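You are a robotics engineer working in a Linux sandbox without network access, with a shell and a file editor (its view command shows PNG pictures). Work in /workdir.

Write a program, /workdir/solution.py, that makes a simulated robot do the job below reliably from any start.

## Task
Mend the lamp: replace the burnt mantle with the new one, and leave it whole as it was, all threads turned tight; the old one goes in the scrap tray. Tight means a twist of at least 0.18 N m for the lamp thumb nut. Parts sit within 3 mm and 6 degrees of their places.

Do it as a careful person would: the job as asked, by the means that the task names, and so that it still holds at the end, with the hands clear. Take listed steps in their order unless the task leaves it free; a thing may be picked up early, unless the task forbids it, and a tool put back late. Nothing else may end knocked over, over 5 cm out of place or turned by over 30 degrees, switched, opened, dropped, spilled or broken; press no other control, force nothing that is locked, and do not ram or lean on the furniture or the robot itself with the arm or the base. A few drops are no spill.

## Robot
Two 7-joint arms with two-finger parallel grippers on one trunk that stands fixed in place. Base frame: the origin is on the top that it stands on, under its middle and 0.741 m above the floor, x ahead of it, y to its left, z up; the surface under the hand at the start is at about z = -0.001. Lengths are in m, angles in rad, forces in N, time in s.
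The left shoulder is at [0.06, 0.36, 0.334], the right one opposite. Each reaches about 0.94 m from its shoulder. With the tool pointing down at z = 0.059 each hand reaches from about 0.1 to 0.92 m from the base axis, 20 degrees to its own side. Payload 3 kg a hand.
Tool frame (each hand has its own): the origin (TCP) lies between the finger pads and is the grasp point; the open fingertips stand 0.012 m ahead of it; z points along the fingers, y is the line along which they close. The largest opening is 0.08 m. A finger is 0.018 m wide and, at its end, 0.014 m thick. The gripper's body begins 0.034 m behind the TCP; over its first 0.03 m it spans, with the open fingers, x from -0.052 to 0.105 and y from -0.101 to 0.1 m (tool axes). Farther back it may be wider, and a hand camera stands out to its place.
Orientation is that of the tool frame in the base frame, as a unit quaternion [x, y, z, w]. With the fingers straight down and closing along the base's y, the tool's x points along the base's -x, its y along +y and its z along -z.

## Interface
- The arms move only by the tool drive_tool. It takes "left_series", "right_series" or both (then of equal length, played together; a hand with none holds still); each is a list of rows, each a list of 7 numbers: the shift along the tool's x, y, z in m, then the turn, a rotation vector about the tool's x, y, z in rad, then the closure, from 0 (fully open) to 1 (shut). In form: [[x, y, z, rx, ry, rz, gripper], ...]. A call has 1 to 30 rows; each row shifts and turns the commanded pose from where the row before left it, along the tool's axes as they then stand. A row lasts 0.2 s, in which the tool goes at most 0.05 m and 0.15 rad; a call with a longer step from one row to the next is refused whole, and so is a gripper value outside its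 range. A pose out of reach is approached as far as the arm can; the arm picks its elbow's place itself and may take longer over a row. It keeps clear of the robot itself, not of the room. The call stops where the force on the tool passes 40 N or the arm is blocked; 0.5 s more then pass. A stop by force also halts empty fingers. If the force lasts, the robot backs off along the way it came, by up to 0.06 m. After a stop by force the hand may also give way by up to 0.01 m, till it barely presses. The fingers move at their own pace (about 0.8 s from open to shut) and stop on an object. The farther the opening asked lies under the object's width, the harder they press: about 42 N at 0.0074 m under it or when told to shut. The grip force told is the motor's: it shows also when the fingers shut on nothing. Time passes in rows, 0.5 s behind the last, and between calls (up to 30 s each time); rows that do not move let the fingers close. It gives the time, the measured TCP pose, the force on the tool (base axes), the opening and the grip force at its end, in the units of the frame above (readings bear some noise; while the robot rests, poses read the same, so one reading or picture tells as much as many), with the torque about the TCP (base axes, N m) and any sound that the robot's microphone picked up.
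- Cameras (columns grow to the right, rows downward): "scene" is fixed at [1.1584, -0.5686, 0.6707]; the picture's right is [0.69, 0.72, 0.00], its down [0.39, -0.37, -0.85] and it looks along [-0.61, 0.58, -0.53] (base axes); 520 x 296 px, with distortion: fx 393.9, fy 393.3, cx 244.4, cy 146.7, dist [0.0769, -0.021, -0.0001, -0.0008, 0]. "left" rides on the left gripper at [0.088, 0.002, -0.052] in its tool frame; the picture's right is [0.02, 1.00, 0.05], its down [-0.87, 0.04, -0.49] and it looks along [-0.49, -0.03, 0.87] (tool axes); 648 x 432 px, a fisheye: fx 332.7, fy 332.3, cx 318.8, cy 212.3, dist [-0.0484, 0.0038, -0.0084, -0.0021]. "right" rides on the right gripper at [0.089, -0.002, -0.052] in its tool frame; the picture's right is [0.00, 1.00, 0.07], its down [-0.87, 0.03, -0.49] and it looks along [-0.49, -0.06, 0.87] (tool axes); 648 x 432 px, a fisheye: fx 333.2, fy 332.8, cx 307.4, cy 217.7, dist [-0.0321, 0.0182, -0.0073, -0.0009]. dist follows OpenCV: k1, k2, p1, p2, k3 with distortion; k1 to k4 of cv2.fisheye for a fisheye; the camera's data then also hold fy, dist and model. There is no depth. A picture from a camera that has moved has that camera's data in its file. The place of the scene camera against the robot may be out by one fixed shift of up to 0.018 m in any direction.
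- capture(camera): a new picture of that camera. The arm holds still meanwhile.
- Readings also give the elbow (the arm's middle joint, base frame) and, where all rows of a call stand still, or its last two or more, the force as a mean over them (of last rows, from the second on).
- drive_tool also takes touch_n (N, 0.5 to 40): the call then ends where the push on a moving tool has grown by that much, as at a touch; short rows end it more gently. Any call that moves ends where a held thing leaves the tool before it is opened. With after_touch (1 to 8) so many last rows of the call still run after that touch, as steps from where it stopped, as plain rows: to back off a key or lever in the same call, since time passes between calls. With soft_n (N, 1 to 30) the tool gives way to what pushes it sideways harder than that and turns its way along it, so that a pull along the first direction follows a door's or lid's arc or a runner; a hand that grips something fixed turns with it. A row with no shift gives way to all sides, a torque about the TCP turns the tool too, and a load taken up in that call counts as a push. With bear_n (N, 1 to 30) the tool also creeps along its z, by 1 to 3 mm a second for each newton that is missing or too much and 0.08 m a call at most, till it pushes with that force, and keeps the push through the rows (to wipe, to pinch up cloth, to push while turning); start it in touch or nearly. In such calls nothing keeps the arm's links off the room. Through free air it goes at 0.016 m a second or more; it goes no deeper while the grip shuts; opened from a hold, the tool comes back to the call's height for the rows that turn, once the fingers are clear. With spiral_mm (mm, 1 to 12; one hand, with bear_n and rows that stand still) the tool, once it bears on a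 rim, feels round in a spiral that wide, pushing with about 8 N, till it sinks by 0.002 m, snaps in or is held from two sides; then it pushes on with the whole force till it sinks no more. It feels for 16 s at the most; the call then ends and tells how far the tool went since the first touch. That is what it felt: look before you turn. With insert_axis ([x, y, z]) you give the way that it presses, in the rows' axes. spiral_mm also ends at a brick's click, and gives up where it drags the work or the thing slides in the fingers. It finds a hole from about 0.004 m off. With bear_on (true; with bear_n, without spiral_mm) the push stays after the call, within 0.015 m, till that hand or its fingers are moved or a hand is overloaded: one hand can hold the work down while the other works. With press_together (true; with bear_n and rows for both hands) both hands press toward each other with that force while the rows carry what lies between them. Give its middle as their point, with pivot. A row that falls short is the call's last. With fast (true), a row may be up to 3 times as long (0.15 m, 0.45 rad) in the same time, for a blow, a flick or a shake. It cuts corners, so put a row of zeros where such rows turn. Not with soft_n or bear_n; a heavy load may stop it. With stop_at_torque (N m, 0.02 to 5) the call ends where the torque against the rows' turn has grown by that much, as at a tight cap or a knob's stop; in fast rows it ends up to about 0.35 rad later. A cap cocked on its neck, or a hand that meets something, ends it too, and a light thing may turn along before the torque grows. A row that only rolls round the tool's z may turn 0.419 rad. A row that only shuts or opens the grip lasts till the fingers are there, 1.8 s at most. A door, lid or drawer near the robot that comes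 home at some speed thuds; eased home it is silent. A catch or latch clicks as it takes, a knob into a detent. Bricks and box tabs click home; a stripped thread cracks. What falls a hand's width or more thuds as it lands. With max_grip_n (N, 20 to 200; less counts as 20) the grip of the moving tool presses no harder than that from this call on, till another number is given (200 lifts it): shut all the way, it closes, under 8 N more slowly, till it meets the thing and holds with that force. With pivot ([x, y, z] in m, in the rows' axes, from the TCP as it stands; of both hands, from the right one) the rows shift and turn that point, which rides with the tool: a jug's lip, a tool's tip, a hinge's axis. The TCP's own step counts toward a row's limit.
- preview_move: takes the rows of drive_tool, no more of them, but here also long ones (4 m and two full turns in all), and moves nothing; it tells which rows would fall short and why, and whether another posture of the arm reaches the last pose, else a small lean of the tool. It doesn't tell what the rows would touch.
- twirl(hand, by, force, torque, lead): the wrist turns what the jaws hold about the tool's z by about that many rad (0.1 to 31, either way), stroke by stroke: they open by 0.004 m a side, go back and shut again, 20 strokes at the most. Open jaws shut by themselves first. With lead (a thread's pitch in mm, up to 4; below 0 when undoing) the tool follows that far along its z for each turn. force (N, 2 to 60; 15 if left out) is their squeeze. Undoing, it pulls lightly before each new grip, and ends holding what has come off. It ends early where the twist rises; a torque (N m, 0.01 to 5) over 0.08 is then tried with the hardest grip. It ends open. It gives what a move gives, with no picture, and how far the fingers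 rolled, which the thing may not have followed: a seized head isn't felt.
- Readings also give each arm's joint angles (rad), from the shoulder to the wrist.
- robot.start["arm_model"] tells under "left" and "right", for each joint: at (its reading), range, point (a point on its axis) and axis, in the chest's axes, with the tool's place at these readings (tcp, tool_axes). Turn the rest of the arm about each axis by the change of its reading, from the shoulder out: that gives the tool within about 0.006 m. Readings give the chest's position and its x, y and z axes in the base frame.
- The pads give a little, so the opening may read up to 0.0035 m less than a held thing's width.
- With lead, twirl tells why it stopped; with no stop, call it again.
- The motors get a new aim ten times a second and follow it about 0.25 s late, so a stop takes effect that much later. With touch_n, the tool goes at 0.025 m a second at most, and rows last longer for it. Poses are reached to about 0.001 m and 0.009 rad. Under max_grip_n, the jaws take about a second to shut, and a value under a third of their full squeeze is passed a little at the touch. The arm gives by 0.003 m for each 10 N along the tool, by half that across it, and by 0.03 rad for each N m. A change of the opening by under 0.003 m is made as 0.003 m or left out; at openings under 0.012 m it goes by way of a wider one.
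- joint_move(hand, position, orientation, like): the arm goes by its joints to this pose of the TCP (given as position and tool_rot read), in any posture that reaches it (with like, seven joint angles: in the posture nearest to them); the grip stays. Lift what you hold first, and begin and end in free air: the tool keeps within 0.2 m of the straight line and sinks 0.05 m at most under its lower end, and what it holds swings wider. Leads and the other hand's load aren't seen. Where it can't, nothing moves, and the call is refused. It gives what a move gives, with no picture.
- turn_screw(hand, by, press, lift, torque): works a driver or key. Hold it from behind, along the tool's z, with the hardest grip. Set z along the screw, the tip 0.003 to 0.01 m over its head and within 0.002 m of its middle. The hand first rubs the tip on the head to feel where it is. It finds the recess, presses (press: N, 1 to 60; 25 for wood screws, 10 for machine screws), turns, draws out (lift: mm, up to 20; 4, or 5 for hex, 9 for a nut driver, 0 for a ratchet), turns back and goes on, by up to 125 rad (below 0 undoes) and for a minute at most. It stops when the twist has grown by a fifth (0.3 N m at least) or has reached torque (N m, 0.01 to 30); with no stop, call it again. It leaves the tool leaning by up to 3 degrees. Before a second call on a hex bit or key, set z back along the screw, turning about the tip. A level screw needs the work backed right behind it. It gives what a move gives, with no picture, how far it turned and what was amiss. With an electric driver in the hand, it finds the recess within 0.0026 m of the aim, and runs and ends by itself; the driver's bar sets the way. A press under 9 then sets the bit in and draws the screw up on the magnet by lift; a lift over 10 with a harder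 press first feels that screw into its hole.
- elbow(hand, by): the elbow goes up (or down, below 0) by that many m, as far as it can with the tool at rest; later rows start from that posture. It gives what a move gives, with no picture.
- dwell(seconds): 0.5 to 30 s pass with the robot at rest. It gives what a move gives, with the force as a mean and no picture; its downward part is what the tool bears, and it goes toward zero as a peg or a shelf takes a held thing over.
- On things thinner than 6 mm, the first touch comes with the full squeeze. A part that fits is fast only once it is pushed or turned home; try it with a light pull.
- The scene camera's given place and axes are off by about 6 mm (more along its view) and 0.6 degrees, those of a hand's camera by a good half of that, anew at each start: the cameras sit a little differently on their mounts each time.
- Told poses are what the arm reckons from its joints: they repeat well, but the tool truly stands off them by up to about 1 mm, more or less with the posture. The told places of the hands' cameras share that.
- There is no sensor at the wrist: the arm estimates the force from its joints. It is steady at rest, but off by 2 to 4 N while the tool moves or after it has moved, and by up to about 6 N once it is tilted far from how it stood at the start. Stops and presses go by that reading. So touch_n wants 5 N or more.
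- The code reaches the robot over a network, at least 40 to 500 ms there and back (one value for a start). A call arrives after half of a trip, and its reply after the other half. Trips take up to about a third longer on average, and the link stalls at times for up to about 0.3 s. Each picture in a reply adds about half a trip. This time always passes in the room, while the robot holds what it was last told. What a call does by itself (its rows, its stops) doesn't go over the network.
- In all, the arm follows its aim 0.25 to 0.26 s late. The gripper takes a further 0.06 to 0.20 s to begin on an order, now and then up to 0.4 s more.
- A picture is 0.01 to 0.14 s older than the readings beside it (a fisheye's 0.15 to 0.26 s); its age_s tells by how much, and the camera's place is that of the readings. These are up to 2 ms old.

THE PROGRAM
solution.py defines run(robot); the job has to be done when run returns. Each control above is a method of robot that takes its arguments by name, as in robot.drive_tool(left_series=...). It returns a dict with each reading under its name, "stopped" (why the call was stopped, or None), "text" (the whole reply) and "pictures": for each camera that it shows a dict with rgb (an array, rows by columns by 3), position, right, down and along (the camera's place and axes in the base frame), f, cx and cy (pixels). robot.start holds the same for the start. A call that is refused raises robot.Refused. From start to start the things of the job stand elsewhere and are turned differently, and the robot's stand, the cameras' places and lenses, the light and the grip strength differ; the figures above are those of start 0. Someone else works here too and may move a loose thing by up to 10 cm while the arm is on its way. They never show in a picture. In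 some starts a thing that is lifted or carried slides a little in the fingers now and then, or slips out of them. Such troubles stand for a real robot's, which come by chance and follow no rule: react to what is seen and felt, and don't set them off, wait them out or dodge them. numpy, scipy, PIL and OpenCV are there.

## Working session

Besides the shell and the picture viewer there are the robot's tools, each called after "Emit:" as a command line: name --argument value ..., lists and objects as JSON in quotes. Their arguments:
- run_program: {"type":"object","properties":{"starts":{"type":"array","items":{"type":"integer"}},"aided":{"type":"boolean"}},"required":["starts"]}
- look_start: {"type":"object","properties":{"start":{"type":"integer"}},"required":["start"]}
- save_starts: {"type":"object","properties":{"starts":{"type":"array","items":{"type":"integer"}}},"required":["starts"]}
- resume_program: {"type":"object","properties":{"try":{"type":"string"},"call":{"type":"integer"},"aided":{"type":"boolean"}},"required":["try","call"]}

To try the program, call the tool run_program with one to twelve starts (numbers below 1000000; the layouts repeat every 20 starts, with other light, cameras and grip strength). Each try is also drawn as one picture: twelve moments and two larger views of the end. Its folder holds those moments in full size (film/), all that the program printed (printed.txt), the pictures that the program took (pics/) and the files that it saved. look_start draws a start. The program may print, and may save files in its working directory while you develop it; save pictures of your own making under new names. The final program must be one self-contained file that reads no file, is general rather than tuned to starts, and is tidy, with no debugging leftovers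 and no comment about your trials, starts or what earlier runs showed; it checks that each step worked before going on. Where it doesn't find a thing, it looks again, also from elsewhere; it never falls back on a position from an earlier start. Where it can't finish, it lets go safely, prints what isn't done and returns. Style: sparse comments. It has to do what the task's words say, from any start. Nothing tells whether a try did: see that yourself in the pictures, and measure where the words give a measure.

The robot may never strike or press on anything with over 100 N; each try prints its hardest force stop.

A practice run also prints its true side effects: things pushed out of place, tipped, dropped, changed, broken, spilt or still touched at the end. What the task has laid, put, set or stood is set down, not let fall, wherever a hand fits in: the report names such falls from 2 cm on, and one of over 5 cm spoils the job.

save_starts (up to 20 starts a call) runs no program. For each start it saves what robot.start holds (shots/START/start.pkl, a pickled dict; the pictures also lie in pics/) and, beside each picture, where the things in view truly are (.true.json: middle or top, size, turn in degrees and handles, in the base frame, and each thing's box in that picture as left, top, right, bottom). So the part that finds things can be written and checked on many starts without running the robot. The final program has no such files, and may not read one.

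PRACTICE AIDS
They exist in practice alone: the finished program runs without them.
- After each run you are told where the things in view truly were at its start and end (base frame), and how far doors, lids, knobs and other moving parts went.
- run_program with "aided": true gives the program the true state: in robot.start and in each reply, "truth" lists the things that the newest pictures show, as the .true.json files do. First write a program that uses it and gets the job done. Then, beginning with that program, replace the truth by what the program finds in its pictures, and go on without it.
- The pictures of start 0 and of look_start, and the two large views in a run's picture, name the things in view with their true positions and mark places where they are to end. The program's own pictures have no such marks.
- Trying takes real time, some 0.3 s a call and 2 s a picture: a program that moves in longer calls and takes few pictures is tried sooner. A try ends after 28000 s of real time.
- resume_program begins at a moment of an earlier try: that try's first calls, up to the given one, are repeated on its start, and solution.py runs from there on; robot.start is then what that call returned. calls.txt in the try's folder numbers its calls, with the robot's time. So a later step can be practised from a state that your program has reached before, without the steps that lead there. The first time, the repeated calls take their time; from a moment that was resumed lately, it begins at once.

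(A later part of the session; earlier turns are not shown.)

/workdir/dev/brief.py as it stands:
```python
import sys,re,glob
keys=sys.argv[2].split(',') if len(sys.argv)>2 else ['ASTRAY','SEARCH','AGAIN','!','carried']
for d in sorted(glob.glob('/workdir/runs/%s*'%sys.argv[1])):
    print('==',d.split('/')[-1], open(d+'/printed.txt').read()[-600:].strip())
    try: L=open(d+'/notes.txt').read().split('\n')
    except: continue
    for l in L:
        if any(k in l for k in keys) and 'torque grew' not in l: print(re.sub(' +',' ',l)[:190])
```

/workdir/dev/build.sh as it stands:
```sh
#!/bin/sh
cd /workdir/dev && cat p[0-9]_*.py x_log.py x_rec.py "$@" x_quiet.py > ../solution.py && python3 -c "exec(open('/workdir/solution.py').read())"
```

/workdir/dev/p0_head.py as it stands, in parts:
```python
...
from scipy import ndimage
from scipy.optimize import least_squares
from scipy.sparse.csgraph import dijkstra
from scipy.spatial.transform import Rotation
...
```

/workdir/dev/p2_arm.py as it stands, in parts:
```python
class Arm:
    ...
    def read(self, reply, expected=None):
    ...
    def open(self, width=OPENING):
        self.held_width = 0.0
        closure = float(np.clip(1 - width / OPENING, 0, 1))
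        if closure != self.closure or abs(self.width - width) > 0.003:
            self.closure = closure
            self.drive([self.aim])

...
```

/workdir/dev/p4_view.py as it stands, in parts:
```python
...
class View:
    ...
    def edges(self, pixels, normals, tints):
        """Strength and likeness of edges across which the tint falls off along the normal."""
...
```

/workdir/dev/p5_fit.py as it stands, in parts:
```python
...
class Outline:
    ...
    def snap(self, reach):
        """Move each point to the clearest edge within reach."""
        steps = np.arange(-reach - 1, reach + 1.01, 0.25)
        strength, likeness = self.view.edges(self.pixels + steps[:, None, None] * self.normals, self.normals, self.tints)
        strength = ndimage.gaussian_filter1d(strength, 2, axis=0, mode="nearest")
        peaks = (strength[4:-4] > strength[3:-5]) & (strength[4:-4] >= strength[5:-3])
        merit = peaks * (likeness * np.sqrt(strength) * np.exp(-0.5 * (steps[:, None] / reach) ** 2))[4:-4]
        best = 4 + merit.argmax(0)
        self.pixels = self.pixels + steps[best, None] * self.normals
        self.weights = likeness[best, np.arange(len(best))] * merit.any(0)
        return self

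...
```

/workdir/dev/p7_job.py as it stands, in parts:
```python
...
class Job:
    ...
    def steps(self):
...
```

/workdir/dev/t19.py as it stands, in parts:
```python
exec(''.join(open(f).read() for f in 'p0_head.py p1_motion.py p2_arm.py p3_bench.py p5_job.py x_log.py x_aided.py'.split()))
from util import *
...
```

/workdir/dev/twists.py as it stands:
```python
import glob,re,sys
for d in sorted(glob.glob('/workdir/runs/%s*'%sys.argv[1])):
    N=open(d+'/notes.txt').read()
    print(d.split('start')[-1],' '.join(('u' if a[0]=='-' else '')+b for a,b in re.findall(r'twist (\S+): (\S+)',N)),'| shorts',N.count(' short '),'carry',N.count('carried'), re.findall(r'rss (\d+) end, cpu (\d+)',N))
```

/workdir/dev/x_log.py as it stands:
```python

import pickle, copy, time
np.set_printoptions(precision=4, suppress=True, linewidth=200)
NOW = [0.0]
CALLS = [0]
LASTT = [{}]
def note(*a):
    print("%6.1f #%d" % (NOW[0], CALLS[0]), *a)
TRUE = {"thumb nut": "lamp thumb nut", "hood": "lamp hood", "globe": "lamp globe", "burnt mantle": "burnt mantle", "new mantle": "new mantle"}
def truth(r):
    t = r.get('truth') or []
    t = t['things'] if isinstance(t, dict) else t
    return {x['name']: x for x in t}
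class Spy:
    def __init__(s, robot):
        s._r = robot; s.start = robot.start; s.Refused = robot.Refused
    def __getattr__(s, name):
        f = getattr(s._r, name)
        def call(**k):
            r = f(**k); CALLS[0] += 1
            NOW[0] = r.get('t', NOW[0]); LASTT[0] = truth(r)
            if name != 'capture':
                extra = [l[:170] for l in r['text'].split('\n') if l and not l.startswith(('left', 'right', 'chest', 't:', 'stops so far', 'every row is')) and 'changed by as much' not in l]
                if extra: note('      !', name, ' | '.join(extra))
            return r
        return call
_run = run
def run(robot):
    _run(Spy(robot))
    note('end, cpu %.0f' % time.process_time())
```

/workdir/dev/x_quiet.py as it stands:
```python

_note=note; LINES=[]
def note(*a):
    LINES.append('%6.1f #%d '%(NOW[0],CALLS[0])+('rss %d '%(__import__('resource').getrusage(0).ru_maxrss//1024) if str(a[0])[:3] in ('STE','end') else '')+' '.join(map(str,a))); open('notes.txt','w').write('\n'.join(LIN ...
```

```bash
cd /workdir && for s in 715 725; do echo == $s; awk '/STEP tightening/,0' runs/052_start$s/notes.txt | grep -E "twist|lamp off|carried" | cut -c1-170; done; cat dev/tight.py | head -40; sed -n '/STEP fitting the new mantle/,/STEP fitting the globe/p' runs/052_start702/notes.txt | grep -v "held" | cut -c1-150 | head -70
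```

```text
== 715
 599.6 #332    twisted [-0.2354 -0.1466  0.372 ] 0.0248 [-4.5  2.1 11.5] [-0.21 -0.17 -0.12]
 601.2 #333    twist 0.30: 0.02
 612.3 #342    twisted [ 0.2562 -0.1398 -0.2429] 0.0252 [-5.9  2.9 13.8] [ 0.04 -0.23  0.43]
 614.3 #343    twist 0.30: 0.23
 630.7 #357    twisted [ 0.9897 -0.008  -0.9268] 0.0252 [-6.8  4.6 16.3] [-0.1  -0.37  0.23]
 632.4 #358    twist 0.30: 0.13
 648.6 #372    twisted [ 0.2583 -1.3289 -0.9815] 0.0248 [-2.  -1.4 10.5] [-0.16 -0.01  0.12]
 650.3 #373    twist 0.30: 0.09
 663.6 #384    twisted [ 0.7815 -0.7037 -0.9097] 0.0252 [-2.8  0.6 12.4] [-0.01 -0.06  0.39]
 665.6 #385    twist 0.30: 0.20
 680.4 #396 lamp off [-0.0042  0.0003  0.    ] 0.919999999999999
 688.9 #401 carried [-0.0006  0.0006  0.0028] [ 0.5  0.2 -9.3] 0.0252
 690.2 #402 carried [-0.0009  0.      0.0094] [ -0.3   0.3 -10.1] 0.0252
 691.7 #403 carried [-0.001  -0.0004  0.0088] [-2.2  0.7 -9.7] 0.0252
 693.0 #404 carried [-0.002  -0.0002  0.0083] [  1.6  -0.5 -10. ] 0.0252
 694.5 #405 carried [-0.0034  0.      0.0076] [-1.6 -0.4 -8.2] 0.0252
 695.8 #406 carried [-0.0039  0.0005  0.0076] [ 2.   0.9 -9.4] 0.0252
 709.9 #416 lamp off [-0.0006 -0.0013  0.    ] -0.025000000000000355
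== 725
 631.5 #340    twisted [-0.1928  0.0241  0.0863] 0.029 [-2.5  5.  13.1] [-0.12  0.23  0.04]
 633.3 #341    twist 0.30: -0.01
 648.4 #353    twisted [-0.05    0.1388 -0.9243] 0.0283 [-2.   3.3 10.4] [-0.07  0.36  0.01]
 650.1 #354    twist 0.30: 0.28
 659.3 #361    twisted [ 0.081  -1.0532 -0.4544] 0.029 [-0.6  3.2 10.1] [-0.07  0.12  0.21]
 660.9 #362    twist 0.30: 0.17
 674.3 #373    twisted [ 0.9533 -0.9857 -0.6219] 0.0291 [-0.5  3.   9.7] [-0.23  0.1   0.29]
 676.0 #374    twist 0.30: 0.26
 691.7 #384 lamp off [-0.0024  0.0018  0.    ] 0.21999999999999975
 703.9 #394 carried [-0.0006  0.0001  0.0002] [  0.2   0.8 -12.3] 0.0286
 705.3 #395 carried [-0.0003  0.0006  0.0121] [  0.3   1.5 -14.5] 0.0283
 706.5 #396 carried [-0.0025  0.002   0.0065] [  0.9   2.1 -12.4] 0.0283
 725.6 #409 lamp off [ 0.0001 -0.0016  0.    ] -0.015000000000000568
import pickle,glob,sys,re
for d in sorted(glob.glob('/workdir/runs/%s*'%sys.argv[1])):
    L=pickle.load(open(d+'/log.pkl','rb')); N=open(d+'/notes.txt').read()
    tw=[(int(a),float(b),float(c)) for a,b,c in re.findall(r'#(\d+) +twist (0\.\d+): (\S+)',N)]
    out=[]
    for n,ang,val in tw:
        a=[e for e in L if e['n']<n][-1]['T']; b=[e for e in L if e['n']>n][0]['T']
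        dy=lambda k:(b[k]['yaw']-a[k]['yaw']+180)%360-180
        try: out.append('%.2f(nut %d lamp %d)'%(val,dy('paraffin lamp')-dy('lamp thumb nut'),-dy('paraffin lamp')))
        except KeyError: out.append('%.2f(?)'%val)
    print(d[-3:],*out)
 326.7 #182 rss 328 STEP fitting the new mantle
 326.7 #183    choice 0 [0.1733 0.2078 0.2512]
 326.7 #183 travel [ 0.732  -0.0093  0.08  ] yaw 1.40 [0.     0.7854 0.    ] gap 0.025 2
 333.1 #186    part new mantle 0.77 [ 0.7298 -0.0143 -0.0032] [0. 0. 1.]
 337.8 #189    hold new mantle 0.0256 [0.4 1.2 1.6]
 339.5 #192    choice 0 [0.0374 0.0377 0.0404]
 339.5 #192 travel [0.4777 0.1003 0.2468] yaw 0.29 [0.     0.7785 0.    ] gap 0.018 2
 344.7 #195    lamp 0.82 [0.8247 0.    ] [-0.2512  0.1614  0.      0.      0.    ]
 354.7 #200    touch 58.8 mm [0.1434 0.1328] [0.4 0.2 0.3] 0.0253
 355.6 #201    nudge 55.3 mm [ 0.2 -0.3 -0.1]
 357.4 #202    touch 48.3 mm [0.4434 0.0328] [0.1 0.2 1.4] 0.0253
 358.4 #203    nudge 48.2 mm [-2.2  1.6 10. ]
 359.3 #205    lamp 0.67 [0.8139 0.2981] [ 0.2523 -0.0217  0.      0.      0.    ]
 359.3 #205    short 48.3 0
 366.4 #211    touch 48.5 mm [-0.4827  0.2357] [ 0.  -0.5  1.1] 0.0253
 367.3 #212    nudge 48.5 mm [-5.1  0.9 10.6]
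 368.2 #214    lamp 0.68 [0.8201 0.3187] [0.1954 0.0663 0.     0.     0.    ]
 368.2 #214    short 48.4 1
 375.4 #220    touch 48.4 mm [-0.1417 -0.2237] [-1.4 -2.9  1.6] 0.0253
 376.4 #221    nudge 48.4 mm [-3.6 -1.6  9.8]
 377.3 #223    lamp 0.69 [0.8208 0.3258] [ 0.1736 -0.0542  0.      0.      0.    ]
 377.3 #223    short 48.3 2
 384.6 #229    touch 48.2 mm [0.3481 0.062 ] [ 0.6 -0.6  1.3] 0.0253
 385.5 #230    nudge 48.2 mm [ 0.  -1.7  9.3]
 386.4 #232    lamp 0.67 [0.7983 0.3264] [-0.2239  0.6199  0.      0.      0.    ]
 386.4 #232    short 48.2 3
 393.3 #238    touch 48.3 mm [ 0.1483 -0.0942] [-0.5  0.5  1. ] 0.0253
 394.2 #239    nudge 48.2 mm [-0.4 -0.7  8.2]
 395.1 #241    lamp 0.61 [0.7699 0.2253] [-0.024   0.1493  0.      0.      0.    ]
 395.1 #241    short 48.3 4
 401.3 #246    touch 48.3 mm [ 0.2258 -0.3225] [-0.5  0.2  1.3] 0.0253
 402.2 #247    nudge 48.3 mm [-1.2 -0.3  8.6]
 403.1 #249    lamp 0.65 [0.7976 0.2797] [-0.1644 -0.3903  0.      0.      0.    ]
 403.1 #249    short 48.4 5
 410.4 #255    touch 48.4 mm [0.3009 0.1772] [0.  0.5 2.1] 0.0253
 411.3 #256    nudge 48.4 mm [-2.6  1.7 10.5]
 412.3 #258    lamp 0.71 [0.8326 0.3519] [ 0.224  -0.0838  0.      0.      0.    ]
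 412.3 #258    short 48.4 6
 419.3 #264    touch 48.7 mm [-0.5916  0.0669] [-2.4 -0.7  1.6] 0.0253
 420.2 #265    nudge 48.7 mm [-5.6  0.1  9. ]
 421.2 #267    lamp 0.67 [0.8014 0.3259] [0.4509 0.2387 0.     0.     0.    ]
 421.2 #267    short 48.4 7
 425.8 #270    lamp 0.49 [0.8105 0.    ] [-0.1054  0.1577  0.      0.      0.    ]
 425.8 #271    choice 0 [0.2191 0.2231 0.2962]
 425.8 #271 travel [0.6256 0.0532 0.0801] yaw 0.35 [0.     0.6959 0.    ] gap 0.029 2
 438.1 #276    touch -0.1 mm [-0.0245  0.5914] [ 1.1  1.2 -0.4] 0.024
 440.8 #279    part new mantle 0.73 [ 0.6217  0.0535 -0.0031] [0. 0. 1.]
 440.8 #279 AGAIN new mantle
 440.8 #280    choice 0 [0.1616 0.1874 0.3777]
 440.8 #280 travel [0.6235 0.0545 0.0801] yaw 0.50 [0.     0.7854 0.    ] gap 0.025 1
 443.8 #282    part new mantle 0.73 [ 0.6217  0.0534 -0.0032] [0. 0. 1.]
 448.7 #285    hold new mantle 0.0249 [0.3 0.5 0.9]
 450.2 #288    choice 0 [0.0254 0.0287 0.0312]
 450.2 #288 travel [0.4786 0.0998 0.2469] yaw -0.31 [-0.      0.7813  0.    ] gap 0.018 2
 454.9 #291    lamp 0.73 [0.8386 0.    ] [-0.0222 -0.2136  0.      0.      0.    ]
 468.9 #294    touch 0.0 mm [ 0.4086 -0.4262] [-0.7 -0.8  0.2] 0.0248
 468.9 #295    lamp 0.49 [0.6274 0.3161] [0.1494 0.5765 0.     0.     0.    ]
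 468.9 #295    short 0.1 0
 473.0 #298    lamp 0.63 [0.821  0.4329 0.3745] [-0.1884 -0.1643  0.0823 -0.0462  1.8028]
 473.0 #298 rss 340 STEP fitting the globe
```

```bash
cd /workdir/dev && cat p[0-9]_*.py | grep -v '# DEV$' > /tmp/final.py && python3 -m py_compile /tmp/final.py && wc /tmp/final.py; grep -n "note(\|print(\|open(\b" /tmp/final.py | grep -v "arm.open\|def open"; awk 'length>120{print FILENAME": "FNR": "length}' /tmp/final.py; python3 -m pyflakes /tmp/final.py 2>&1 | head; python3 - <<'E'
import ast,re
src=open('/tmp/final.py').read()
t=ast.parse(src)
names=set()
for n in ast.walk(t):
    if isinstance(n,(ast.FunctionDef,ast.ClassDef)): names.add(n.name)
    elif isinstance(n,ast.alias): names.add((n.asname or n.name).split('.')[0])
    elif isinstance(n,ast.Name) and isinstance(n.ctx,ast.Store): names.add(n.id)
    elif isinstance(n,ast.Attribute) and isinstance(n.ctx,ast.Store): names.add(n.attr)
    elif isinstance(n,ast.arg): names.add(n.arg)
for n in sorted(names):
    if len(re.findall(r'\b'+n+r'\b',src))<2: print('once',n)
# unused locals / args
for f in ast.walk(t):
    if isinstance(f,ast.FunctionDef):
        loads={n.id for n in ast.walk(f) if isinstance(n,ast.Name) and isinstance(n.ctx,ast.Load)}
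        st={n.id for n in ast.walk(f) if isinstance(n,ast.Name) and isinstance(n.ctx,ast.Store)}|{a.arg for a in f.args.args}
        u=st-loads-{'_','self','cls'}
        if u: print(f.name,u)
E
grep -n "#" /tmp/final.py
```

```text
 1772  9131 81046 /tmp/final.py
1770:        print(f"Stopped: {why}. Not done: {', '.join(name for name, _ in steps)}.")
/tmp/final.py: 831: 121
python3.13: No module named pyflakes
once least_squares
once run
66:# ---------------------------------------------------------------- motion
128:# The robot keeps its hands out of these zones round the feet of its arms.
142:    # Spheres over the hand (x, y, z, radius in the tool frame) and over the forearm
143:    # (back from the wrist, to the side, radius).
159:        self.low[5] = 0.03  # The wrist is bent one way only.
246:        # The aim is the commanded pose that rows start from; readings pull it back slowly.
418:# ---------------------------------------------------------------- the lamp and the bench
420:# Proportions at scale 1. A part is gripped `depth` under its top, where it is `width` wide,
421:# with the tool leaning by `lean`; `seat` is the height of its foot on the lamp, which the
422:# cameras tell within `doubt`, and `tilts` are the angles at which it can rest on the table.
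479:        # Fitted parts with how far they are from their seats, loose ones with their places.
582:# ---------------------------------------------------------------- pictures
584:# Tints that edges are told by are directions in (lightness, blueness).
742:# ---------------------------------------------------------------- fitting round things
744:# A form is a profile of (height, radius) corners with its tint, and its sharp rims as
745:# (height, radius, tint inside), all in mm.
884:# ---------------------------------------------------------------- finding things
906:    # For each part its colour, how finely to look for it, and its figures standing and lying.
913:    # How well a part has to match to tell it from the rest of the lamp, and from things on the table.
937:    # -- first sight
1017:    # -- later looks
1152:            # Of several views two have to agree.
1201:# ---------------------------------------------------------------- the job
1220:    # -- choosing poses
1332:    # -- moving about and looking
1430:    # -- picking and placing
1527:            # In case it ends up lying, it should point a way that suits the next grip.
1607:    # -- the nut
1642:        # The torque reading has an offset that stays the same while the arm rests.
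1701:    # -- the whole lamp
```

```bash
cd /workdir && grep -l "left the tool" runs/*/notes.txt runs/*/printed.txt 2>/dev/null | while read f; do echo "== $f"; grep -E "STEP|hold |left the tool|AGAIN|^.{12,14} *(part|faint) " $f | grep -B2 -A2 "left the tool" | cut -c1-150 | sed 's/  */ /g'; done 2>/dev/null | tail -120
```

```text
== runs/014_start112/notes.txt
 399.1 #219 ! drive_tool stopped in row 4 (right hand): the held thing left the tool; the commanded pose is now the measured one
== runs/014_start113/notes.txt
 346.1 #185 ! drive_tool stopped in row 4 (left hand): the held thing left the tool; the commanded pose is now the measured one
== runs/014_start118/notes.txt
 601.0 #344 ! drive_tool stops so far: 1, the hardest at 40 N | stopped in row 1 (right hand): the held thing left the tool; the commanded pose 
== runs/014_start139/notes.txt
 159.9 #85 ! drive_tool heard: thud | stopped in row 4 (right hand): the held thing left the tool; the commanded pose is now the measured one
== runs/019_start207/notes.txt
 81.7 #29 STEP taking off the thumb nut
 231.7 #119 hold thumb nut 0.0285 [ 0.1 1.3 -0.4]
 239.3 #122 ! drive_tool stopped in row 6 (right hand): the held thing left the tool; the commanded pose is now the measured one
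== runs/019_start217/notes.txt
 406.1 #213 part globe 0.80 [ 0.4255 -0.2895 -0.0038] [0. 0. 1.]
 413.3 #218 hold globe 0.0621 [ 0.2 1.5 -1.6]
 414.8 #219 ! drive_tool stopped in row 4 (right hand): the held thing left the tool; the commanded pose is now the measured one
 418.5 #223 part globe 0.78 [ 0.4215 -0.2898 -0.0034] [0. 0. 1.]
 418.5 #223 AGAIN globe
== runs/024_start231/notes.txt
 401.6 #266 part hood 0.70 [ 0.6749 -0.012 -0.0024] [0. 0. 1.]
 407.4 #271 hold hood 0.0426 [0.7 1. 2.5]
 409.0 #272 ! drive_tool stopped in row 4 (left hand): the held thing left the tool; the commanded pose is now the measured one
 412.2 #276 part hood 0.76 [ 0.6778 -0.0122 -0.0025] [0. 0. 1.]
 412.2 #276 AGAIN hood
== runs/026_start219/notes.txt
 0.0 #0 rss 101 STEP finding the things
 14.0 #11 part new mantle 0.60 [ 0.0677 0.237 -0.0072] [0. 0. 1.]
 129.4 #64 ! drive_tool stops so far: 2, the hardest at 40 N | stopped in row 9 (right hand): the held thing left the tool; the commanded pose i
 168.8 #93 rss 415 STEP taking off the thumb nut
 266.2 #154 hold thumb nut 0.0251 [-0.8 1. 0.9]
== runs/028_start219/notes.txt
 401.1 #242 part globe 0.81 [ 0.5876 -0.1035 -0.0073] [0. 0. 1.]
 408.2 #248 hold globe 0.0559 [ 3.3 0.9 -2.7]
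 409.7 #249 ! drive_tool stopped in row 4 (right hand): the held thing left the tool; the commanded pose is now the measured one
 413.8 #253 part globe 0.78 [ 0.5874 -0.1036 -0.0073] [0. 0. 1.]
 413.8 #253 AGAIN globe
== runs/028_start239/notes.txt
 271.1 #151 rss 399 STEP taking off the hood
 283.5 #158 hold hood 0.0361 [-0.2 -1.2 0.2]
 285.4 #159 ! drive_tool stopped in row 7 (right hand): the held thing left the tool; the commanded pose is now the measured one
 289.1 #163 AGAIN hood
 295.6 #168 hold hood 0.0371 [-0.7 0.4 0.5]
== runs/028_start301/notes.txt
 329.1 #198 part globe 0.86 [ 0.4293 0.175 -0.0003] [0. 0. 1.]
 334.2 #202 hold globe 0.0605 [-2.3 -1.8 2.1]
 338.4 #206 ! joint_move heard: thud | stopped (left hand): the held thing left the tool; the commanded pose is now the measured one
 341.7 #210 part globe 0.45
 344.9 #212 part globe 0.45
== runs/032_start301/notes.txt
 694.5 #187 faint globe 0.42 0.74 [0.5211 0.1305 0.0279] [-0.2054 0.9787 0. ]
 715.2 #193 hold globe 0.06 [-0.7 -1.1 4.6]
 722.3 #197 ! joint_move stopped (left hand): the held thing left the tool; the commanded pose is now the measured one
 725.6 #201 faint globe 0.14 0.19 [ 0.6592 -0.0233 0.0296] [-0.0444 0.999 0. ]
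 737.9 #203 faint globe 0.40 0.69 [0.5477 0.2614 0.0303] [0.7876 0.6162 0. ]
== runs/033_start301/notes.txt
 595.2 #164 faint thumb nut 0.48 0.92 [0.5443 0.0596 0.0135] [0.694 0.7199 0. ]
 608.7 #170 hold thumb nut 0.0276 [-1. 0.8 1.5]
 616.0 #174 ! joint_move heard: thud | stopped (left hand): the held thing left the tool; the commanded pose is now the measured one
== runs/048_start515/notes.txt
 444.6 #238 part hood 0.67 [ 0.3372 -0.1935 -0.0001] [0. 0. 1.]
 452.7 #244 hold hood 0.037 [ 1.2 -0.9 0.3]
 454.5 #245 ! drive_tool stopped in row 4 (left hand): the held thing left the tool; the commanded pose is now the measured one
 458.4 #249 part hood 0.76 [ 0.3355 -0.2031 -0.0001] [0. 0. 1.]
 458.4 #249 AGAIN hood
== runs/048_start518/notes.txt
 475.0 #271 part hood 0.70 [ 0.7386 -0.1296 -0.007 ] [0. 0. 1.]
 483.2 #277 hold hood 0.0412 [ 2.1 -0.1 1.2]
 484.9 #278 ! drive_tool stopped in row 4 (right hand): the held thing left the tool; the commanded pose is now the measured one
 488.8 #282 part hood 0.74 [ 0.7408 -0.1273 -0.0067] [0. 0. 1.]
 488.8 #282 AGAIN hood
== runs/049_start500/notes.txt
 240.7 #147 rss 327 STEP taking off the hood
 251.9 #157 hold hood 0.037 [ 0. -0.1 1.1]
 253.4 #158 ! drive_tool stopped in row 6 (right hand): the held thing left the tool; the commanded pose is now the measured one
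 256.3 #162 AGAIN hood
 263.3 #169 hold hood 0.037 [-0.6 0. -0.2]
== runs/050_start501/notes.txt
 366.8 #257 part globe 0.89 [ 0.4656 0.1535 -0.0007] [0. 0. 1.]
 372.3 #262 hold globe 0.0605 [1.2 1.5 0.8]
 375.8 #266 ! joint_move stopped (left hand): the held thing left the tool; the commanded pose is now the measured one
 379.1 #270 faint globe 0.28 0.44 [0.453 0.1598 0.0292] [-0.7275 0.6861 0. ]
 391.5 #272 faint globe 0.33 0.57 [0.4533 0.1584 0.0298] [-0.6913 0.7226 0. ]
--
 503.1 #322 part hood 0.71 [ 0.7385 0.1791 -0.0006] [0. 0. 1.]
 507.1 #325 hold hood 0.0394 [-1.5 -1.2 1.8]
 508.3 #326 ! drive_tool stopped in row 4 (left hand): the held thing left the tool; the commanded pose is now the measured one
 511.4 #330 part hood 0.77 [ 0.7388 0.179 -0.0006] [0. 0. 1.]
 511.4 #330 AGAIN hood
== runs/051_start609/notes.txt
 383.2 #211 part hood 0.71 [ 0.2478 -0.1951 -0.0035] [0. 0. 1.]
 388.9 #215 hold hood 0.0414 [-0.7 -1.1 1.9]
 390.5 #216 ! drive_tool stopped in row 4 (left hand): the held thing left the tool; the commanded pose is now the measured one
 394.2 #220 part hood 0.74 [ 0.2559 -0.1875 -0.0035] [0. 0. 1.]
 394.2 #220 AGAIN hood
== runs/051_start612/notes.txt
 363.0 #230 part hood 0.73 [ 0.7356 0.1247 -0.0038] [0. 0. 1.]
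 368.7 #235 hold hood 0.0403 [0.4 0.7 2. ]
 372.8 #239 ! joint_move heard: thud | stopped (left hand): the held thing left the tool; the commanded pose is now the measured one
 376.0 #243 part hood 0.85 [ 0.6337 -0.0003 -0.0039] [0. 0. 1.]
 376.0 #243 AGAIN hood
== runs/052_start713/notes.txt
 429.5 #293 part hood 0.73 [ 0.168 -0.1639 -0.0016] [0. 0. 1.]
 435.9 #299 hold hood 0.0425 [ 1.8 -1.4 1.1]
 437.1 #300 ! drive_tool stopped in row 4 (left hand): the held thing left the tool; the commanded pose is now the measured one
 440.3 #304 part hood 0.73 [ 0.1685 -0.163 -0.0016] [0. 0. 1.]
 440.3 #304 AGAIN hood
```

```bash
cd /workdir/dev && python3 - <<'E'
import re
def rep(f,a,b):
    s=open(f).read(); assert s.count(a)==1,(f,a,s.count(a)); open(f,'w').write(s.replace(a,b))
rep('p0_head.py',"from scipy.optimize import least_squares\n","")
rep('p5_fit.py',"""        strength, likeness = self.view.edges(self.pixels + steps[:, None, None] * self.normals, self.normals, self.tints)
""","""        across = self.pixels + steps[:, None, None] * self.normals
        strength, likeness = self.view.edges(across, self.normals, self.tints)
""")
import glob
for f in sorted(glob.glob('p[1-9]_*.py')):
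    s=open(f).read().strip('\n'); open(f,'w').write('\n\n'+s+'\n')
E
./build.sh && cat p[0-9]_*.py | grep -v '# DEV$' > /tmp/final.py && python3 -m py_compile /tmp/final.py && grep -n -B3 "^# ------" /tmp/final.py | cut -c1-80
```

```text
63-
64-
65-
66:# ---------------------------------------------------------------- motion
--
416-        return next(filter(self.arm.reaches, poses), poses[0])
417-
418-
419:# ---------------------------------------------------------------- the lamp 
--
581-            Block(front + 0.229 * width * back, spin(yaw * UP), np.array([wi
582-
583-
584:# ---------------------------------------------------------------- pictures
--
742-        return self.CELL * ndimage.map_coordinates(self.depth, np.moveaxis(c
743-
744-
745:# ---------------------------------------------------------------- fitting r
--
885-    return shifts[np.argmax(score)]
886-
887-
888:# ---------------------------------------------------------------- finding t
--
1202-        return best.place
1203-
1204-
1205:# ---------------------------------------------------------------- the job
```

Emit:
run_program --starts '[807,808,809,810,811,812,816,817,819,820,821,822]'

```text
start 807: the program ran to its end; ended at 619 s after 409 calls; force stops 0; side effects: none; picture: runs/053_start807/film.png
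truly, at the start (base frame, m): paraffin lamp middle [0.499, -0.076, 0.101], turned -159.0 degrees; new mantle middle [0.627, 0.108, 0.021], turned 90.0 degrees; lamp globe middle [0.508, -0.073, 0.124], turned -159.0 degrees; lamp hood middle [0.508, -0.073, 0.174], turned -159.0 degrees; lamp thumb nut middle [0.508, -0.073, 0.2], turned -159.0 degrees; burnt mantle middle [0.508, -0.073, 0.125], turned -159.0 degrees; scrap top [0.325, -0.034, 0.001], turned -179.0 degrees; leaflet middle [0.637, -0.29, 0.134], turned 174.0 degrees
truly, at the end (base frame, m): paraffin lamp middle [0.5, -0.075, 0.101], turned -159.0 degrees; new mantle middle [0.509, -0.071, 0.125], turned 87.0 degrees; lamp globe middle [0.509, -0.071, 0.124], turned -79.0 degrees; lamp hood middle [0.509, -0.072, 0.174], turned 176.0 degrees; lamp thumb nut middle [0.509, -0.071, 0.2], turned 82.0 degrees; burnt mantle middle [0.317, -0.023, 0.024], turned -105.0 degrees; scrap top [0.325, -0.034, 0.001], turned -179.0 degrees; leaflet middle [0.637, -0.29, 0.134], turned 174.0 degrees; scrap tray middle [0.325, -0.034, 0.011], turned -179.0 degrees

start 808: the program ran to its end; ended at 646 s after 357 calls; force stops 0; side effects: none; picture: runs/053_start808/film.png
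truly, at the start (base frame, m): paraffin lamp middle [0.43, -0.091, 0.094], turned 152.0 degrees; new mantle middle [0.55, -0.083, 0.016], turned -137.0 degrees; lamp globe middle [0.438, -0.095, 0.117], turned 152.0 degrees; lamp hood middle [0.438, -0.095, 0.165], turned 152.0 degrees; lamp thumb nut middle [0.438, -0.095, 0.191], turned -10.0 degrees; burnt mantle middle [0.438, -0.095, 0.118], turned 152.0 degrees; scrap top [0.212, -0.024, -0.003], turned 147.0 degrees; leaflet middle [0.455, -0.325, 0.135], turned 174.0 degrees
truly, at the end (base frame, m): paraffin lamp middle [0.43, -0.088, 0.094], turned 150.0 degrees; new mantle middle [0.438, -0.093, 0.118], turned -100.0 degrees; lamp globe middle [0.438, -0.093, 0.117], turned 72.0 degrees; lamp hood middle [0.438, -0.093, 0.165], turned 98.0 degrees; lamp thumb nut middle [0.438, -0.093, 0.19], turned -42.0 degrees; burnt mantle middle [0.221, -0.023, 0.02], turned 89.0 degrees; scrap top [0.212, -0.024, -0.003], turned 147.0 degrees; leaflet middle [0.455, -0.325, 0.135], turned 174.0 degrees; scrap tray middle [0.212, -0.024, 0.007], turned 147.0 degrees

start 809: the program ran to its end; ended at 521 s after 328 calls; force stops 0; side effects: none; picture: runs/053_start809/film.png
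truly, at the start (base frame, m): paraffin lamp middle [0.588, -0.048, 0.1], turned -141.0 degrees; new mantle middle [0.679, 0.136, 0.019], turned -26.0 degrees; lamp globe middle [0.596, -0.042, 0.123], turned -141.0 degrees; lamp hood middle [0.596, -0.042, 0.173], turned -141.0 degrees; lamp thumb nut middle [0.596, -0.042, 0.201], turned 22.0 degrees; burnt mantle middle [0.596, -0.042, 0.124], turned -141.0 degrees; scrap top [0.301, -0.038, 0.0], turned 169.0 degrees; leaflet middle [0.572, -0.306, 0.129], turned 170.0 degrees
truly, at the end (base frame, m): paraffin lamp middle [0.589, -0.048, 0.1], turned -143.0 degrees; lamp globe middle [0.596, -0.042, 0.123], turned -126.0 degrees; lamp hood middle [0.597, -0.043, 0.173], turned -143.0 degrees; lamp thumb nut middle [0.597, -0.042, 0.199], turned 162.0 degrees; burnt mantle middle [0.3, -0.043, 0.023], turned -117.0 degrees; scrap top [0.301, -0.038, 0.0], turned 169.0 degrees; leaflet middle [0.572, -0.306, 0.129], turned 170.0 degrees

start 810: the program ran to its end; ended at 719 s after 376 calls; force stops 0; side effects: none; picture: runs/053_start810/film.png
truly, at the start (base frame, m): paraffin lamp middle [0.284, 0.257, 0.086], turned -144.0 degrees; new mantle middle [0.302, 0.143, 0.014], turned -25.0 degrees; lamp globe middle [0.291, 0.262, 0.107], turned -144.0 degrees; lamp hood middle [0.291, 0.262, 0.153], turned -144.0 degrees; lamp thumb nut middle [0.291, 0.262, 0.177], turned -2.0 degrees; burnt mantle middle [0.291, 0.262, 0.108], turned -144.0 degrees; scrap top [0.386, -0.049, -0.003], turned -94.0 degrees; leaflet middle [0.566, 0.192, 0.13], turned -66.0 degrees; scrap tray middle [0.386, -0.049, 0.006], turned -94.0 degrees
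truly, at the end (base frame, m): paraffin lamp middle [0.284, 0.259, 0.086], turned -147.0 degrees; new mantle middle [0.291, 0.263, 0.108], turned 42.0 degrees; lamp globe middle [0.291, 0.263, 0.107], turned -155.0 degrees; lamp hood middle [0.291, 0.264, 0.153], turned -124.0 degrees; lamp thumb nut middle [0.291, 0.263, 0.176], turned -113.0 degrees; burnt mantle middle [0.395, -0.048, 0.017], turned -130.0 degrees; scrap top [0.386, -0.049, -0.003], turned -94.0 degrees; leaflet middle [0.566, 0.192, 0.13], turned -66.0 degrees

start 811: the program ran to its end; ended at 606 s after 380 calls; force stops 0; side effects: none; picture: runs/053_start811/film.png
truly, at the start (base frame, m): paraffin lamp middle [0.501, -0.102, 0.103], turned 44.0 degrees; new mantle middle [0.479, 0.016, 0.021], turned -82.0 degrees; lamp globe middle [0.494, -0.109, 0.127], turned 44.0 degrees; lamp hood middle [0.494, -0.109, 0.178], turned 44.0 degrees; lamp thumb nut middle [0.494, -0.109, 0.204], turned 44.0 degrees; burnt mantle middle [0.494, -0.109, 0.128], turned 44.0 degrees; scrap top [0.765, 0.157, 0.001], turned 28.0 degrees; leaflet middle [0.39, 0.222, 0.137], turned 17.0 degrees; scrap tray middle [0.765, 0.157, 0.01], turned 28.0 degrees
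truly, at the end (base frame, m): paraffin lamp middle [0.501, -0.101, 0.103], turned 45.0 degrees; new mantle middle [0.495, -0.108, 0.128], turned -103.0 degrees; lamp globe middle [0.494, -0.109, 0.127], turned -142.0 degrees; lamp hood middle [0.494, -0.108, 0.178], turned -24.0 degrees; lamp thumb nut middle [0.494, -0.108, 0.204], turned 40.0 degrees; burnt mantle middle [0.76, 0.151, 0.025], turned 84.0 degrees; scrap top [0.765, 0.157, 0.001], turned 28.0 degrees

start 812: the program ran to its end; ended at 599 s after 392 calls; force stops 0; side effects: none; picture: runs/053_start812/film.png
truly, at the start (base frame, m): paraffin lamp middle [0.471, -0.046, 0.099], turned -139.0 degrees; new mantle middle [0.688, -0.056, 0.019], turned 32.0 degrees; lamp globe middle [0.478, -0.04, 0.123], turned -139.0 degrees; lamp hood middle [0.478, -0.04, 0.173], turned -139.0 degrees; lamp thumb nut middle [0.478, -0.04, 0.199], turned 178.0 degrees; burnt mantle middle [0.478, -0.04, 0.124], turned -139.0 degrees; scrap top [0.214, -0.083, 0.0], turned 169.0 degrees; leaflet middle [0.532, -0.359, 0.139], turned 153.0 degrees
truly, at the end (base frame, m): paraffin lamp middle [0.471, -0.046, 0.099], turned -139.0 degrees; new mantle middle [0.478, -0.039, 0.124], turned -20.0 degrees; lamp globe middle [0.479, -0.04, 0.123], turned -72.0 degrees; lamp hood middle [0.479, -0.04, 0.173], turned -113.0 degrees; lamp thumb nut middle [0.479, -0.04, 0.198], turned -114.0 degrees; burnt mantle middle [0.205, -0.07, 0.023], turned -148.0 degrees; scrap top [0.214, -0.084, 0.0], turned 169.0 degrees; leaflet middle [0.532, -0.359, 0.139], turned 153.0 degrees

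start 816: the program ran to its end; ended at 615 s after 377 calls; force stops 0; side effects: none; picture: runs/053_start816/film.png
truly, at the start (base frame, m): paraffin lamp middle [0.562, -0.139, 0.101], turned -25.0 degrees; new mantle middle [0.403, -0.169, 0.019], turned -141.0 degrees; lamp globe middle [0.553, -0.135, 0.125], turned -25.0 degrees; lamp hood middle [0.553, -0.135, 0.176], turned -25.0 degrees; lamp thumb nut middle [0.553, -0.135, 0.203], turned 71.0 degrees; burnt mantle middle [0.553, -0.135, 0.126], turned -25.0 degrees; scrap top [0.777, 0.15, 0.0], turned 1.0 degrees; leaflet middle [0.455, 0.186, 0.126], turned 8.0 degrees; scrap tray middle [0.777, 0.15, 0.009], turned 1.0 degrees
truly, at the end (base frame, m): paraffin lamp middle [0.563, -0.139, 0.101], turned -24.0 degrees; lamp globe middle [0.553, -0.135, 0.125], turned -32.0 degrees; lamp hood middle [0.553, -0.135, 0.176], turned 172.0 degrees; lamp thumb nut middle [0.554, -0.135, 0.203], turned 162.0 degrees; burnt mantle middle [0.803, 0.17, 0.013], turned -105.0 degrees; scrap top [0.777, 0.15, 0.0], turned 1.0 degrees

start 817: the program ran to its end; ended at 701 s after 421 calls; force stops 0; side effects: none; picture: runs/053_start817/film.png
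truly, at the start (base frame, m): paraffin lamp middle [0.659, -0.111, 0.098], turned -2.0 degrees; new mantle middle [0.462, -0.179, 0.018], turned -64.0 degrees; lamp globe middle [0.65, -0.111, 0.121], turned -2.0 degrees; lamp hood middle [0.65, -0.111, 0.171], turned -2.0 degrees; lamp thumb nut middle [0.65, -0.111, 0.197], turned 80.0 degrees; burnt mantle middle [0.65, -0.111, 0.122], turned -2.0 degrees; scrap top [0.855, 0.069, -0.001], turned 13.0 degrees; leaflet middle [0.525, 0.136, 0.135], turned -3.0 degrees
truly, at the end (base frame, m): paraffin lamp middle [0.659, -0.112, 0.098], turned 1.0 degrees; new mantle middle [0.649, -0.112, 0.122], turned -18.0 degrees; lamp globe middle [0.65, -0.112, 0.121], turned -44.0 degrees; lamp hood middle [0.65, -0.112, 0.171], turned 101.0 degrees; lamp thumb nut middle [0.649, -0.112, 0.197], turned -122.0 degrees; burnt mantle middle [0.866, 0.06, 0.012], turned -111.0 degrees; scrap top [0.857, 0.065, -0.001], turned 13.0 degrees; leaflet middle [0.525, 0.136, 0.135], turned -3.0 degrees

start 819: the program ran to its end; ended at 867 s after 507 calls; force stops 0; side effects: none; picture: runs/053_start819/film.png
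truly, at the start (base frame, m): paraffin lamp middle [0.188, 0.129, 0.085], turned -62.0 degrees; new mantle middle [0.067, 0.24, 0.013], turned 2.0 degrees; lamp globe middle [0.184, 0.137, 0.106], turned -62.0 degrees; lamp hood middle [0.184, 0.137, 0.151], turned -62.0 degrees; lamp thumb nut middle [0.184, 0.137, 0.175], turned -73.0 degrees; burnt mantle middle [0.184, 0.137, 0.107], turned -62.0 degrees; scrap top [0.349, -0.1, -0.004], turned -92.0 degrees; leaflet middle [0.572, 0.272, 0.122], turned -104.0 degrees
truly, at the end (base frame, m): paraffin lamp middle [0.188, 0.129, 0.085], turned -66.0 degrees; new mantle middle [0.185, 0.136, 0.107], turned -11.0 degrees; lamp globe middle [0.184, 0.137, 0.106], turned -6.0 degrees; lamp hood middle [0.184, 0.137, 0.151], turned -48.0 degrees; lamp thumb nut middle [0.184, 0.137, 0.174], turned -165.0 degrees; burnt mantle middle [0.351, -0.091, 0.017], turned -16.0 degrees; scrap top [0.349, -0.1, -0.004], turned -92.0 degrees

start 820: the program ran to its end; ended at 800 s after 493 calls; force stops 0; side effects: none; picture: runs/053_start820/film.png
truly, at the start (base frame, m): paraffin lamp middle [0.543, 0.052, 0.09], turned 66.0 degrees; new mantle middle [0.633, -0.098, 0.019], turned -12.0 degrees; lamp globe middle [0.54, 0.045, 0.111], turned 66.0 degrees; lamp hood middle [0.54, 0.045, 0.156], turned 66.0 degrees; lamp thumb nut middle [0.54, 0.045, 0.179], turned 66.0 degrees; burnt mantle middle [0.54, 0.045, 0.112], turned 66.0 degrees; scrap top [0.836, 0.051, 0.002], turned -8.0 degrees; leaflet middle [0.518, 0.32, 0.141], turned 0.0 degrees
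truly, at the end (base frame, m): paraffin lamp middle [0.541, 0.053, 0.09], turned 72.0 degrees; new mantle middle [0.538, 0.045, 0.112], turned -9.0 degrees; lamp globe middle [0.539, 0.045, 0.111], turned 61.0 degrees; lamp hood middle [0.539, 0.045, 0.156], turned 72.0 degrees; lamp thumb nut middle [0.539, 0.045, 0.179], turned 128.0 degrees; burnt mantle middle [0.821, 0.045, 0.023], turned 36.0 degrees; scrap top [0.836, 0.051, 0.002], turned -8.0 degrees; leaflet middle [0.518, 0.32, 0.141], turned 0.0 degrees

start 821: the program ran to its end; ended at 621 s after 427 calls; force stops 0; side effects: none; picture: runs/053_start821/film.png
truly, at the start (base frame, m): paraffin lamp middle [0.462, -0.045, 0.1], turned 136.0 degrees; new mantle middle [0.596, -0.028, 0.022], turned 108.0 degrees; lamp globe middle [0.468, -0.051, 0.122], turned 136.0 degrees; lamp hood middle [0.468, -0.051, 0.171], turned 136.0 degrees; lamp thumb nut middle [0.468, -0.051, 0.197], turned -2.0 degrees; scrap top [0.205, -0.068, 0.004], turned 160.0 degrees; leaflet middle [0.429, -0.332, 0.127], turned 170.0 degrees
truly, at the end (base frame, m): paraffin lamp middle [0.462, -0.044, 0.1], turned 136.0 degrees; lamp globe middle [0.468, -0.051, 0.122], turned 179.0 degrees; lamp hood middle [0.468, -0.051, 0.171], turned 161.0 degrees; lamp thumb nut middle [0.468, -0.05, 0.196], turned -14.0 degrees; burnt mantle middle [0.197, -0.051, 0.026], turned 113.0 degrees; scrap top [0.205, -0.068, 0.004], turned 160.0 degrees; leaflet middle [0.429, -0.332, 0.127], turned 170.0 degrees

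start 822: the program ran to its end; ended at 636 s after 355 calls; force stops 0; side effects: none; picture: runs/053_start822/film.png
truly, at the start (base frame, m): paraffin lamp middle [0.468, 0.099, 0.096], turned -178.0 degrees; new mantle middle [0.73, -0.014, 0.02], turned 75.0 degrees; lamp globe middle [0.477, 0.099, 0.118], turned -178.0 degrees; lamp hood middle [0.477, 0.099, 0.166], turned -178.0 degrees; lamp thumb nut middle [0.477, 0.099, 0.191], turned -178.0 degrees; burnt mantle middle [0.477, 0.099, 0.119], turned -178.0 degrees; scrap top [0.287, -0.048, 0.001], turned 177.0 degrees; leaflet middle [0.57, -0.214, 0.133], turned -180.0 degrees
truly, at the end (base frame, m): paraffin lamp middle [0.468, 0.099, 0.096], turned -178.0 degrees; new mantle middle [0.478, 0.1, 0.119], turned 11.0 degrees; lamp globe middle [0.478, 0.1, 0.118], turned 147.0 degrees; lamp hood middle [0.478, 0.099, 0.166], turned 178.0 degrees; lamp thumb nut middle [0.477, 0.1, 0.191], turned -38.0 degrees; burnt mantle middle [0.277, -0.033, 0.023], turned -137.0 degrees; scrap top [0.287, -0.048, 0.001], turned 177.0 degrees; leaflet middle [0.57, -0.214, 0.133], turned -180.0 degrees; scrap tray middle [0.287, -0.048, 0.011], turned 177.0 degrees
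```

```bash
cd /workdir/dev && python3 brief.py '053' 'SEARCH,AGAIN,!,MISSED,REFUSED'; python3 twists.py 053; for s in 816 817; do echo == $s; sed -n '/STEP scrapping/,/STEP fitting the new/p' ../runs/053_start$s/notes.txt | grep -v "held" | cut -c1-150 | tail -12; done
```

```text
== 053_start807 
== 053_start808 
== 053_start809 
== 053_start810 
== 053_start811 
== 053_start812 
 368.7 #223 ! joint_move heard: thud | stopped (left hand): the held thing left the tool; the commanded pose is now the measured one
 372.2 #227 AGAIN hood
== 053_start816 
== 053_start817 
 355.1 #208 REFUSED it found no way there; nothing moved [0.065 0.166 0.023 1.717 0.796 1.384 1.318] [ 0.4145 1.3138 0.1324 0.8067 0.7045 0.4756 -3.4343]
== 053_start819 
== 053_start820 
== 053_start821 
== 053_start822 
807 u0.03 -0.03 0.36 | shorts 4 carry 0 [('332', '83')]
808 u0.04 0.19 0.48 | shorts 4 carry 0 [('330', '84')]
809 u0.03 0.21 0.21 | shorts 4 carry 0 [('331', '81')]
810 u0.02 0.00 0.09 0.22 0.34 | shorts 4 carry 0 [('315', '83')]
811 u0.01 0.43 | shorts 5 carry 3 [('376', '84')]
812 u-0.01 0.01 0.29 | shorts 4 carry 3 [('326', '86')]
816 u0.03 0.36 | shorts 4 carry 3 [('349', '89')]
817 u0.04 0.48 | shorts 4 carry 13 [('372', '93')]
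819 u0.02 -0.02 -0.02 0.02 0.26 0.38 | shorts 8 carry 22 [('355', '95')]
820 u-0.00 0.02 0.03 0.19 0.32 | shorts 8 carry 3 [('348', '94')]
821 u-0.00 0.00 0.25 0.16 0.33 | shorts 4 carry 4 [('376', '87')]
822 u-0.01 0.46 | shorts 4 carry 0 [('331', '85')]
== 816
 282.2 #157 rss 313 STEP scrapping the burnt mantle
 284.9 #159    choice 0 [0.0591 0.0592 0.0622]
 284.9 #159 travel [ 0.5514 -0.1368  0.2367] yaw -2.49 [0.     0.7854 0.    ] gap 0.018 2
 289.6 #162    lamp 0.63 [0.8716 0.3154 0.4293] [ 0.1421 -0.0148  0.0309  0.0006 -0.2745]
 297.6 #167    hold burnt mantle 0.0265 [ 0.1 -0.2  0.8]
 301.6 #169    lamp 0.82 [0.8301 0.    ] [ 0.1335 -0.0062  0.      0.      0.    ]
 301.6 #170    choice 0 [2.726  2.7398 3.1583]
 301.6 #170 travel [0.778 0.15  0.081] yaw -2.83 [0.3    0.2354 0.    ] gap 0.022 2
 307.4 #173    tray 0.59 [ 0.782  0.147 -0.004  0.03   1.   ]
 312.0 #175    touch -0.5 mm [0.1 0.2] [-1.1  0.3  0.6] 0.0265
 314.3 #178    scrapped 0.80 [ 0.7962  0.172  -0.004   0.      1.1473]
 314.3 #178 rss 313 STEP fitting the new mantle
== 817
 346.0 #204    hold burnt mantle 0.026 [-3.   0.8 -2.4]
 350.0 #206    lamp 0.50 [0.8139 0.    ] [-0.1764  0.3764  0.      0.      0.    ]
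 350.0 #207    choice 0 [12.2507 13.5899 16.5581]
 350.0 #207 travel [0.8364 0.0615 0.0816] yaw 3.30 [0.6    0.4854 0.    ] gap 0.024 2
 355.1 #208 REFUSED it found no way there; nothing moved [0.065 0.166 0.023 1.717 0.796 1.384 1.318] [ 0.4145  1.3138  0.1324  0.8067  0.7045  0.4756 
 376.2 #212    ASTRAY [0.8379 0.0618 0.0829] [ 0.194  1.386  0.583  0.843  0.017  0.396 -3.157] [ 0.4145  1.3138  0.1324  0.8067  0.7045  0.4756 -3.43
 377.5 #213    elbow [ 0.281  1.351  0.41   0.82   0.304  0.417 -3.281]
 377.5 #214    tray 0.57 [ 0.856   0.07   -0.0034  0.24    1.    ]
 379.2 #215    elbow [ 0.281  1.351  0.41   0.82   0.304  0.417 -3.281]
 382.9 #217    touch 0.2 mm [0.3773 0.7413] [-3.5  0.2 -0.7] 0.025
 385.4 #220    scrapped 0.81 [ 0.8707  0.057  -0.0034  0.      1.1141]
 385.4 #220 rss 372 STEP fitting the new mantle
```

```bash
cd /workdir; sed -n '/STEP fitting the hood/,/AGAIN hood/p' runs/053_start812/notes.txt | cut -c1-170; echo; sed -n '/STEP fitting the hood/,/AGAIN hood/p' runs/051_start612/notes.txt | cut -c1-170; echo; awk '/STEP tightening/,0' runs/053_start809/notes.txt | grep -E "twist|stroke|lamp off" | cut -c1-170; ls -la solution.py; tail -3 solution.py | cut -c1-100
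```

```text
 350.0 #208 rss 310 STEP fitting the hood
 352.4 #210    choice 0 [0.119  0.1297 0.1325]
 352.4 #210 travel [0.7633 0.1271 0.0792] yaw 0.53 [0. 0. 0.] gap 0.017 2
 357.5 #213    part hood 0.68 [ 0.7633  0.1268 -0.0038] [0. 0. 1.]
 364.4 #219    hold hood 0.0406 [0.3 0.3 0. ]
 365.9 #221    held hood 0.78 [-0.2507 -0.3411 -0.2304] [ 0.0387 -0.373 ]
 365.9 #222    choice 0 [0.0389 0.0389 0.0389]
 365.9 #222 travel [ 0.4785 -0.0399  0.2549] yaw 0.84 [-0.0003  0.0031  0.    ] gap 0.024 2
 368.7 #223       ! joint_move heard: thud | stopped (left hand): the held thing left the tool; the commanded pose is now the measured one
 372.2 #227    part hood 0.68 [ 0.7443  0.0424 -0.0035] [0. 0. 1.]
 372.2 #227 AGAIN hood

 356.2 #225 rss 335 STEP fitting the hood
 358.2 #227    choice 0 [0.0998 0.1085 0.1264]
 358.2 #227 travel [0.7357 0.1248 0.0793] yaw 0.52 [0. 0. 0.] gap 0.018 2
 363.0 #230    part hood 0.73 [ 0.7356  0.1247 -0.0038] [0. 0. 1.]
 368.7 #235    hold hood 0.0403 [0.4 0.7 2. ]
 370.1 #237    held hood 0.77 [ 0.487  -0.2796 -0.4928] [ 0.0395 -0.2111]
 370.1 #238    choice 0 [0.031 0.031 0.031]
 370.1 #238 travel [ 0.478  -0.0405  0.2548] yaw 0.69 [-0.0003  0.0017  0.    ] gap 0.024 2
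 372.8 #239       ! joint_move heard: thud | stopped (left hand): the held thing left the tool; the commanded pose is now the measured one
 376.0 #243    part hood 0.85 [ 0.6337 -0.0003 -0.0039] [0. 0. 1.]
 376.0 #243 AGAIN hood

 417.7 #256    stroke 5.10 0.0279 [-0.5  2.5  2.6] [-0.04 -0.4  -0.11]
 432.6 #266    stroke 5.10 0.0286 [ 2.4  2.5 -1.6] [ 0.07 -0.31  0.1 ]
 445.1 #273    stroke 5.10 0.0288 [ 1.4  1.  -1.5] [-0.1  -0.1  -0.16]
 459.1 #282    stroke 5.10 0.0279 [-2.8  1.4  0. ] [-0.05 -0.27 -0.1 ]
 471.7 #289    stroke 5.10 0.0286 [ 0.5 -1.7  1.4] [ 0.25 -0.43 -0.2 ]
 482.0 #296    stroke 1.76 0.0288 [0.3 0.6 1.2] [-0.06  0.05  0.24]
 491.4 #304    twisted [ 0.0628 -0.2197 -1.1698] 0.0286 [-3.3  5.4 10.1] [-0.19 -0.04  0.27]
 492.8 #305    twist 0.30: 0.21
 503.5 #316    twisted [-1.232  -0.8241 -1.3142] 0.0279 [-6.1  3.1 11.5] [ 0.13 -0.12  0.27]
 505.5 #317    twist 0.30: 0.21
 516.3 #326 lamp off [-0.001  -0.0001  0.    ] -0.06999999999999984
-rw-r--r-- 1 agent agent 86112 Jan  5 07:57 solution.py
def note(*a):
    LINES.append('%6.1f #%d '%(NOW[0],CALLS[0])+('rss %d '%(__import__('resource').getrusage(0).ru_m
```

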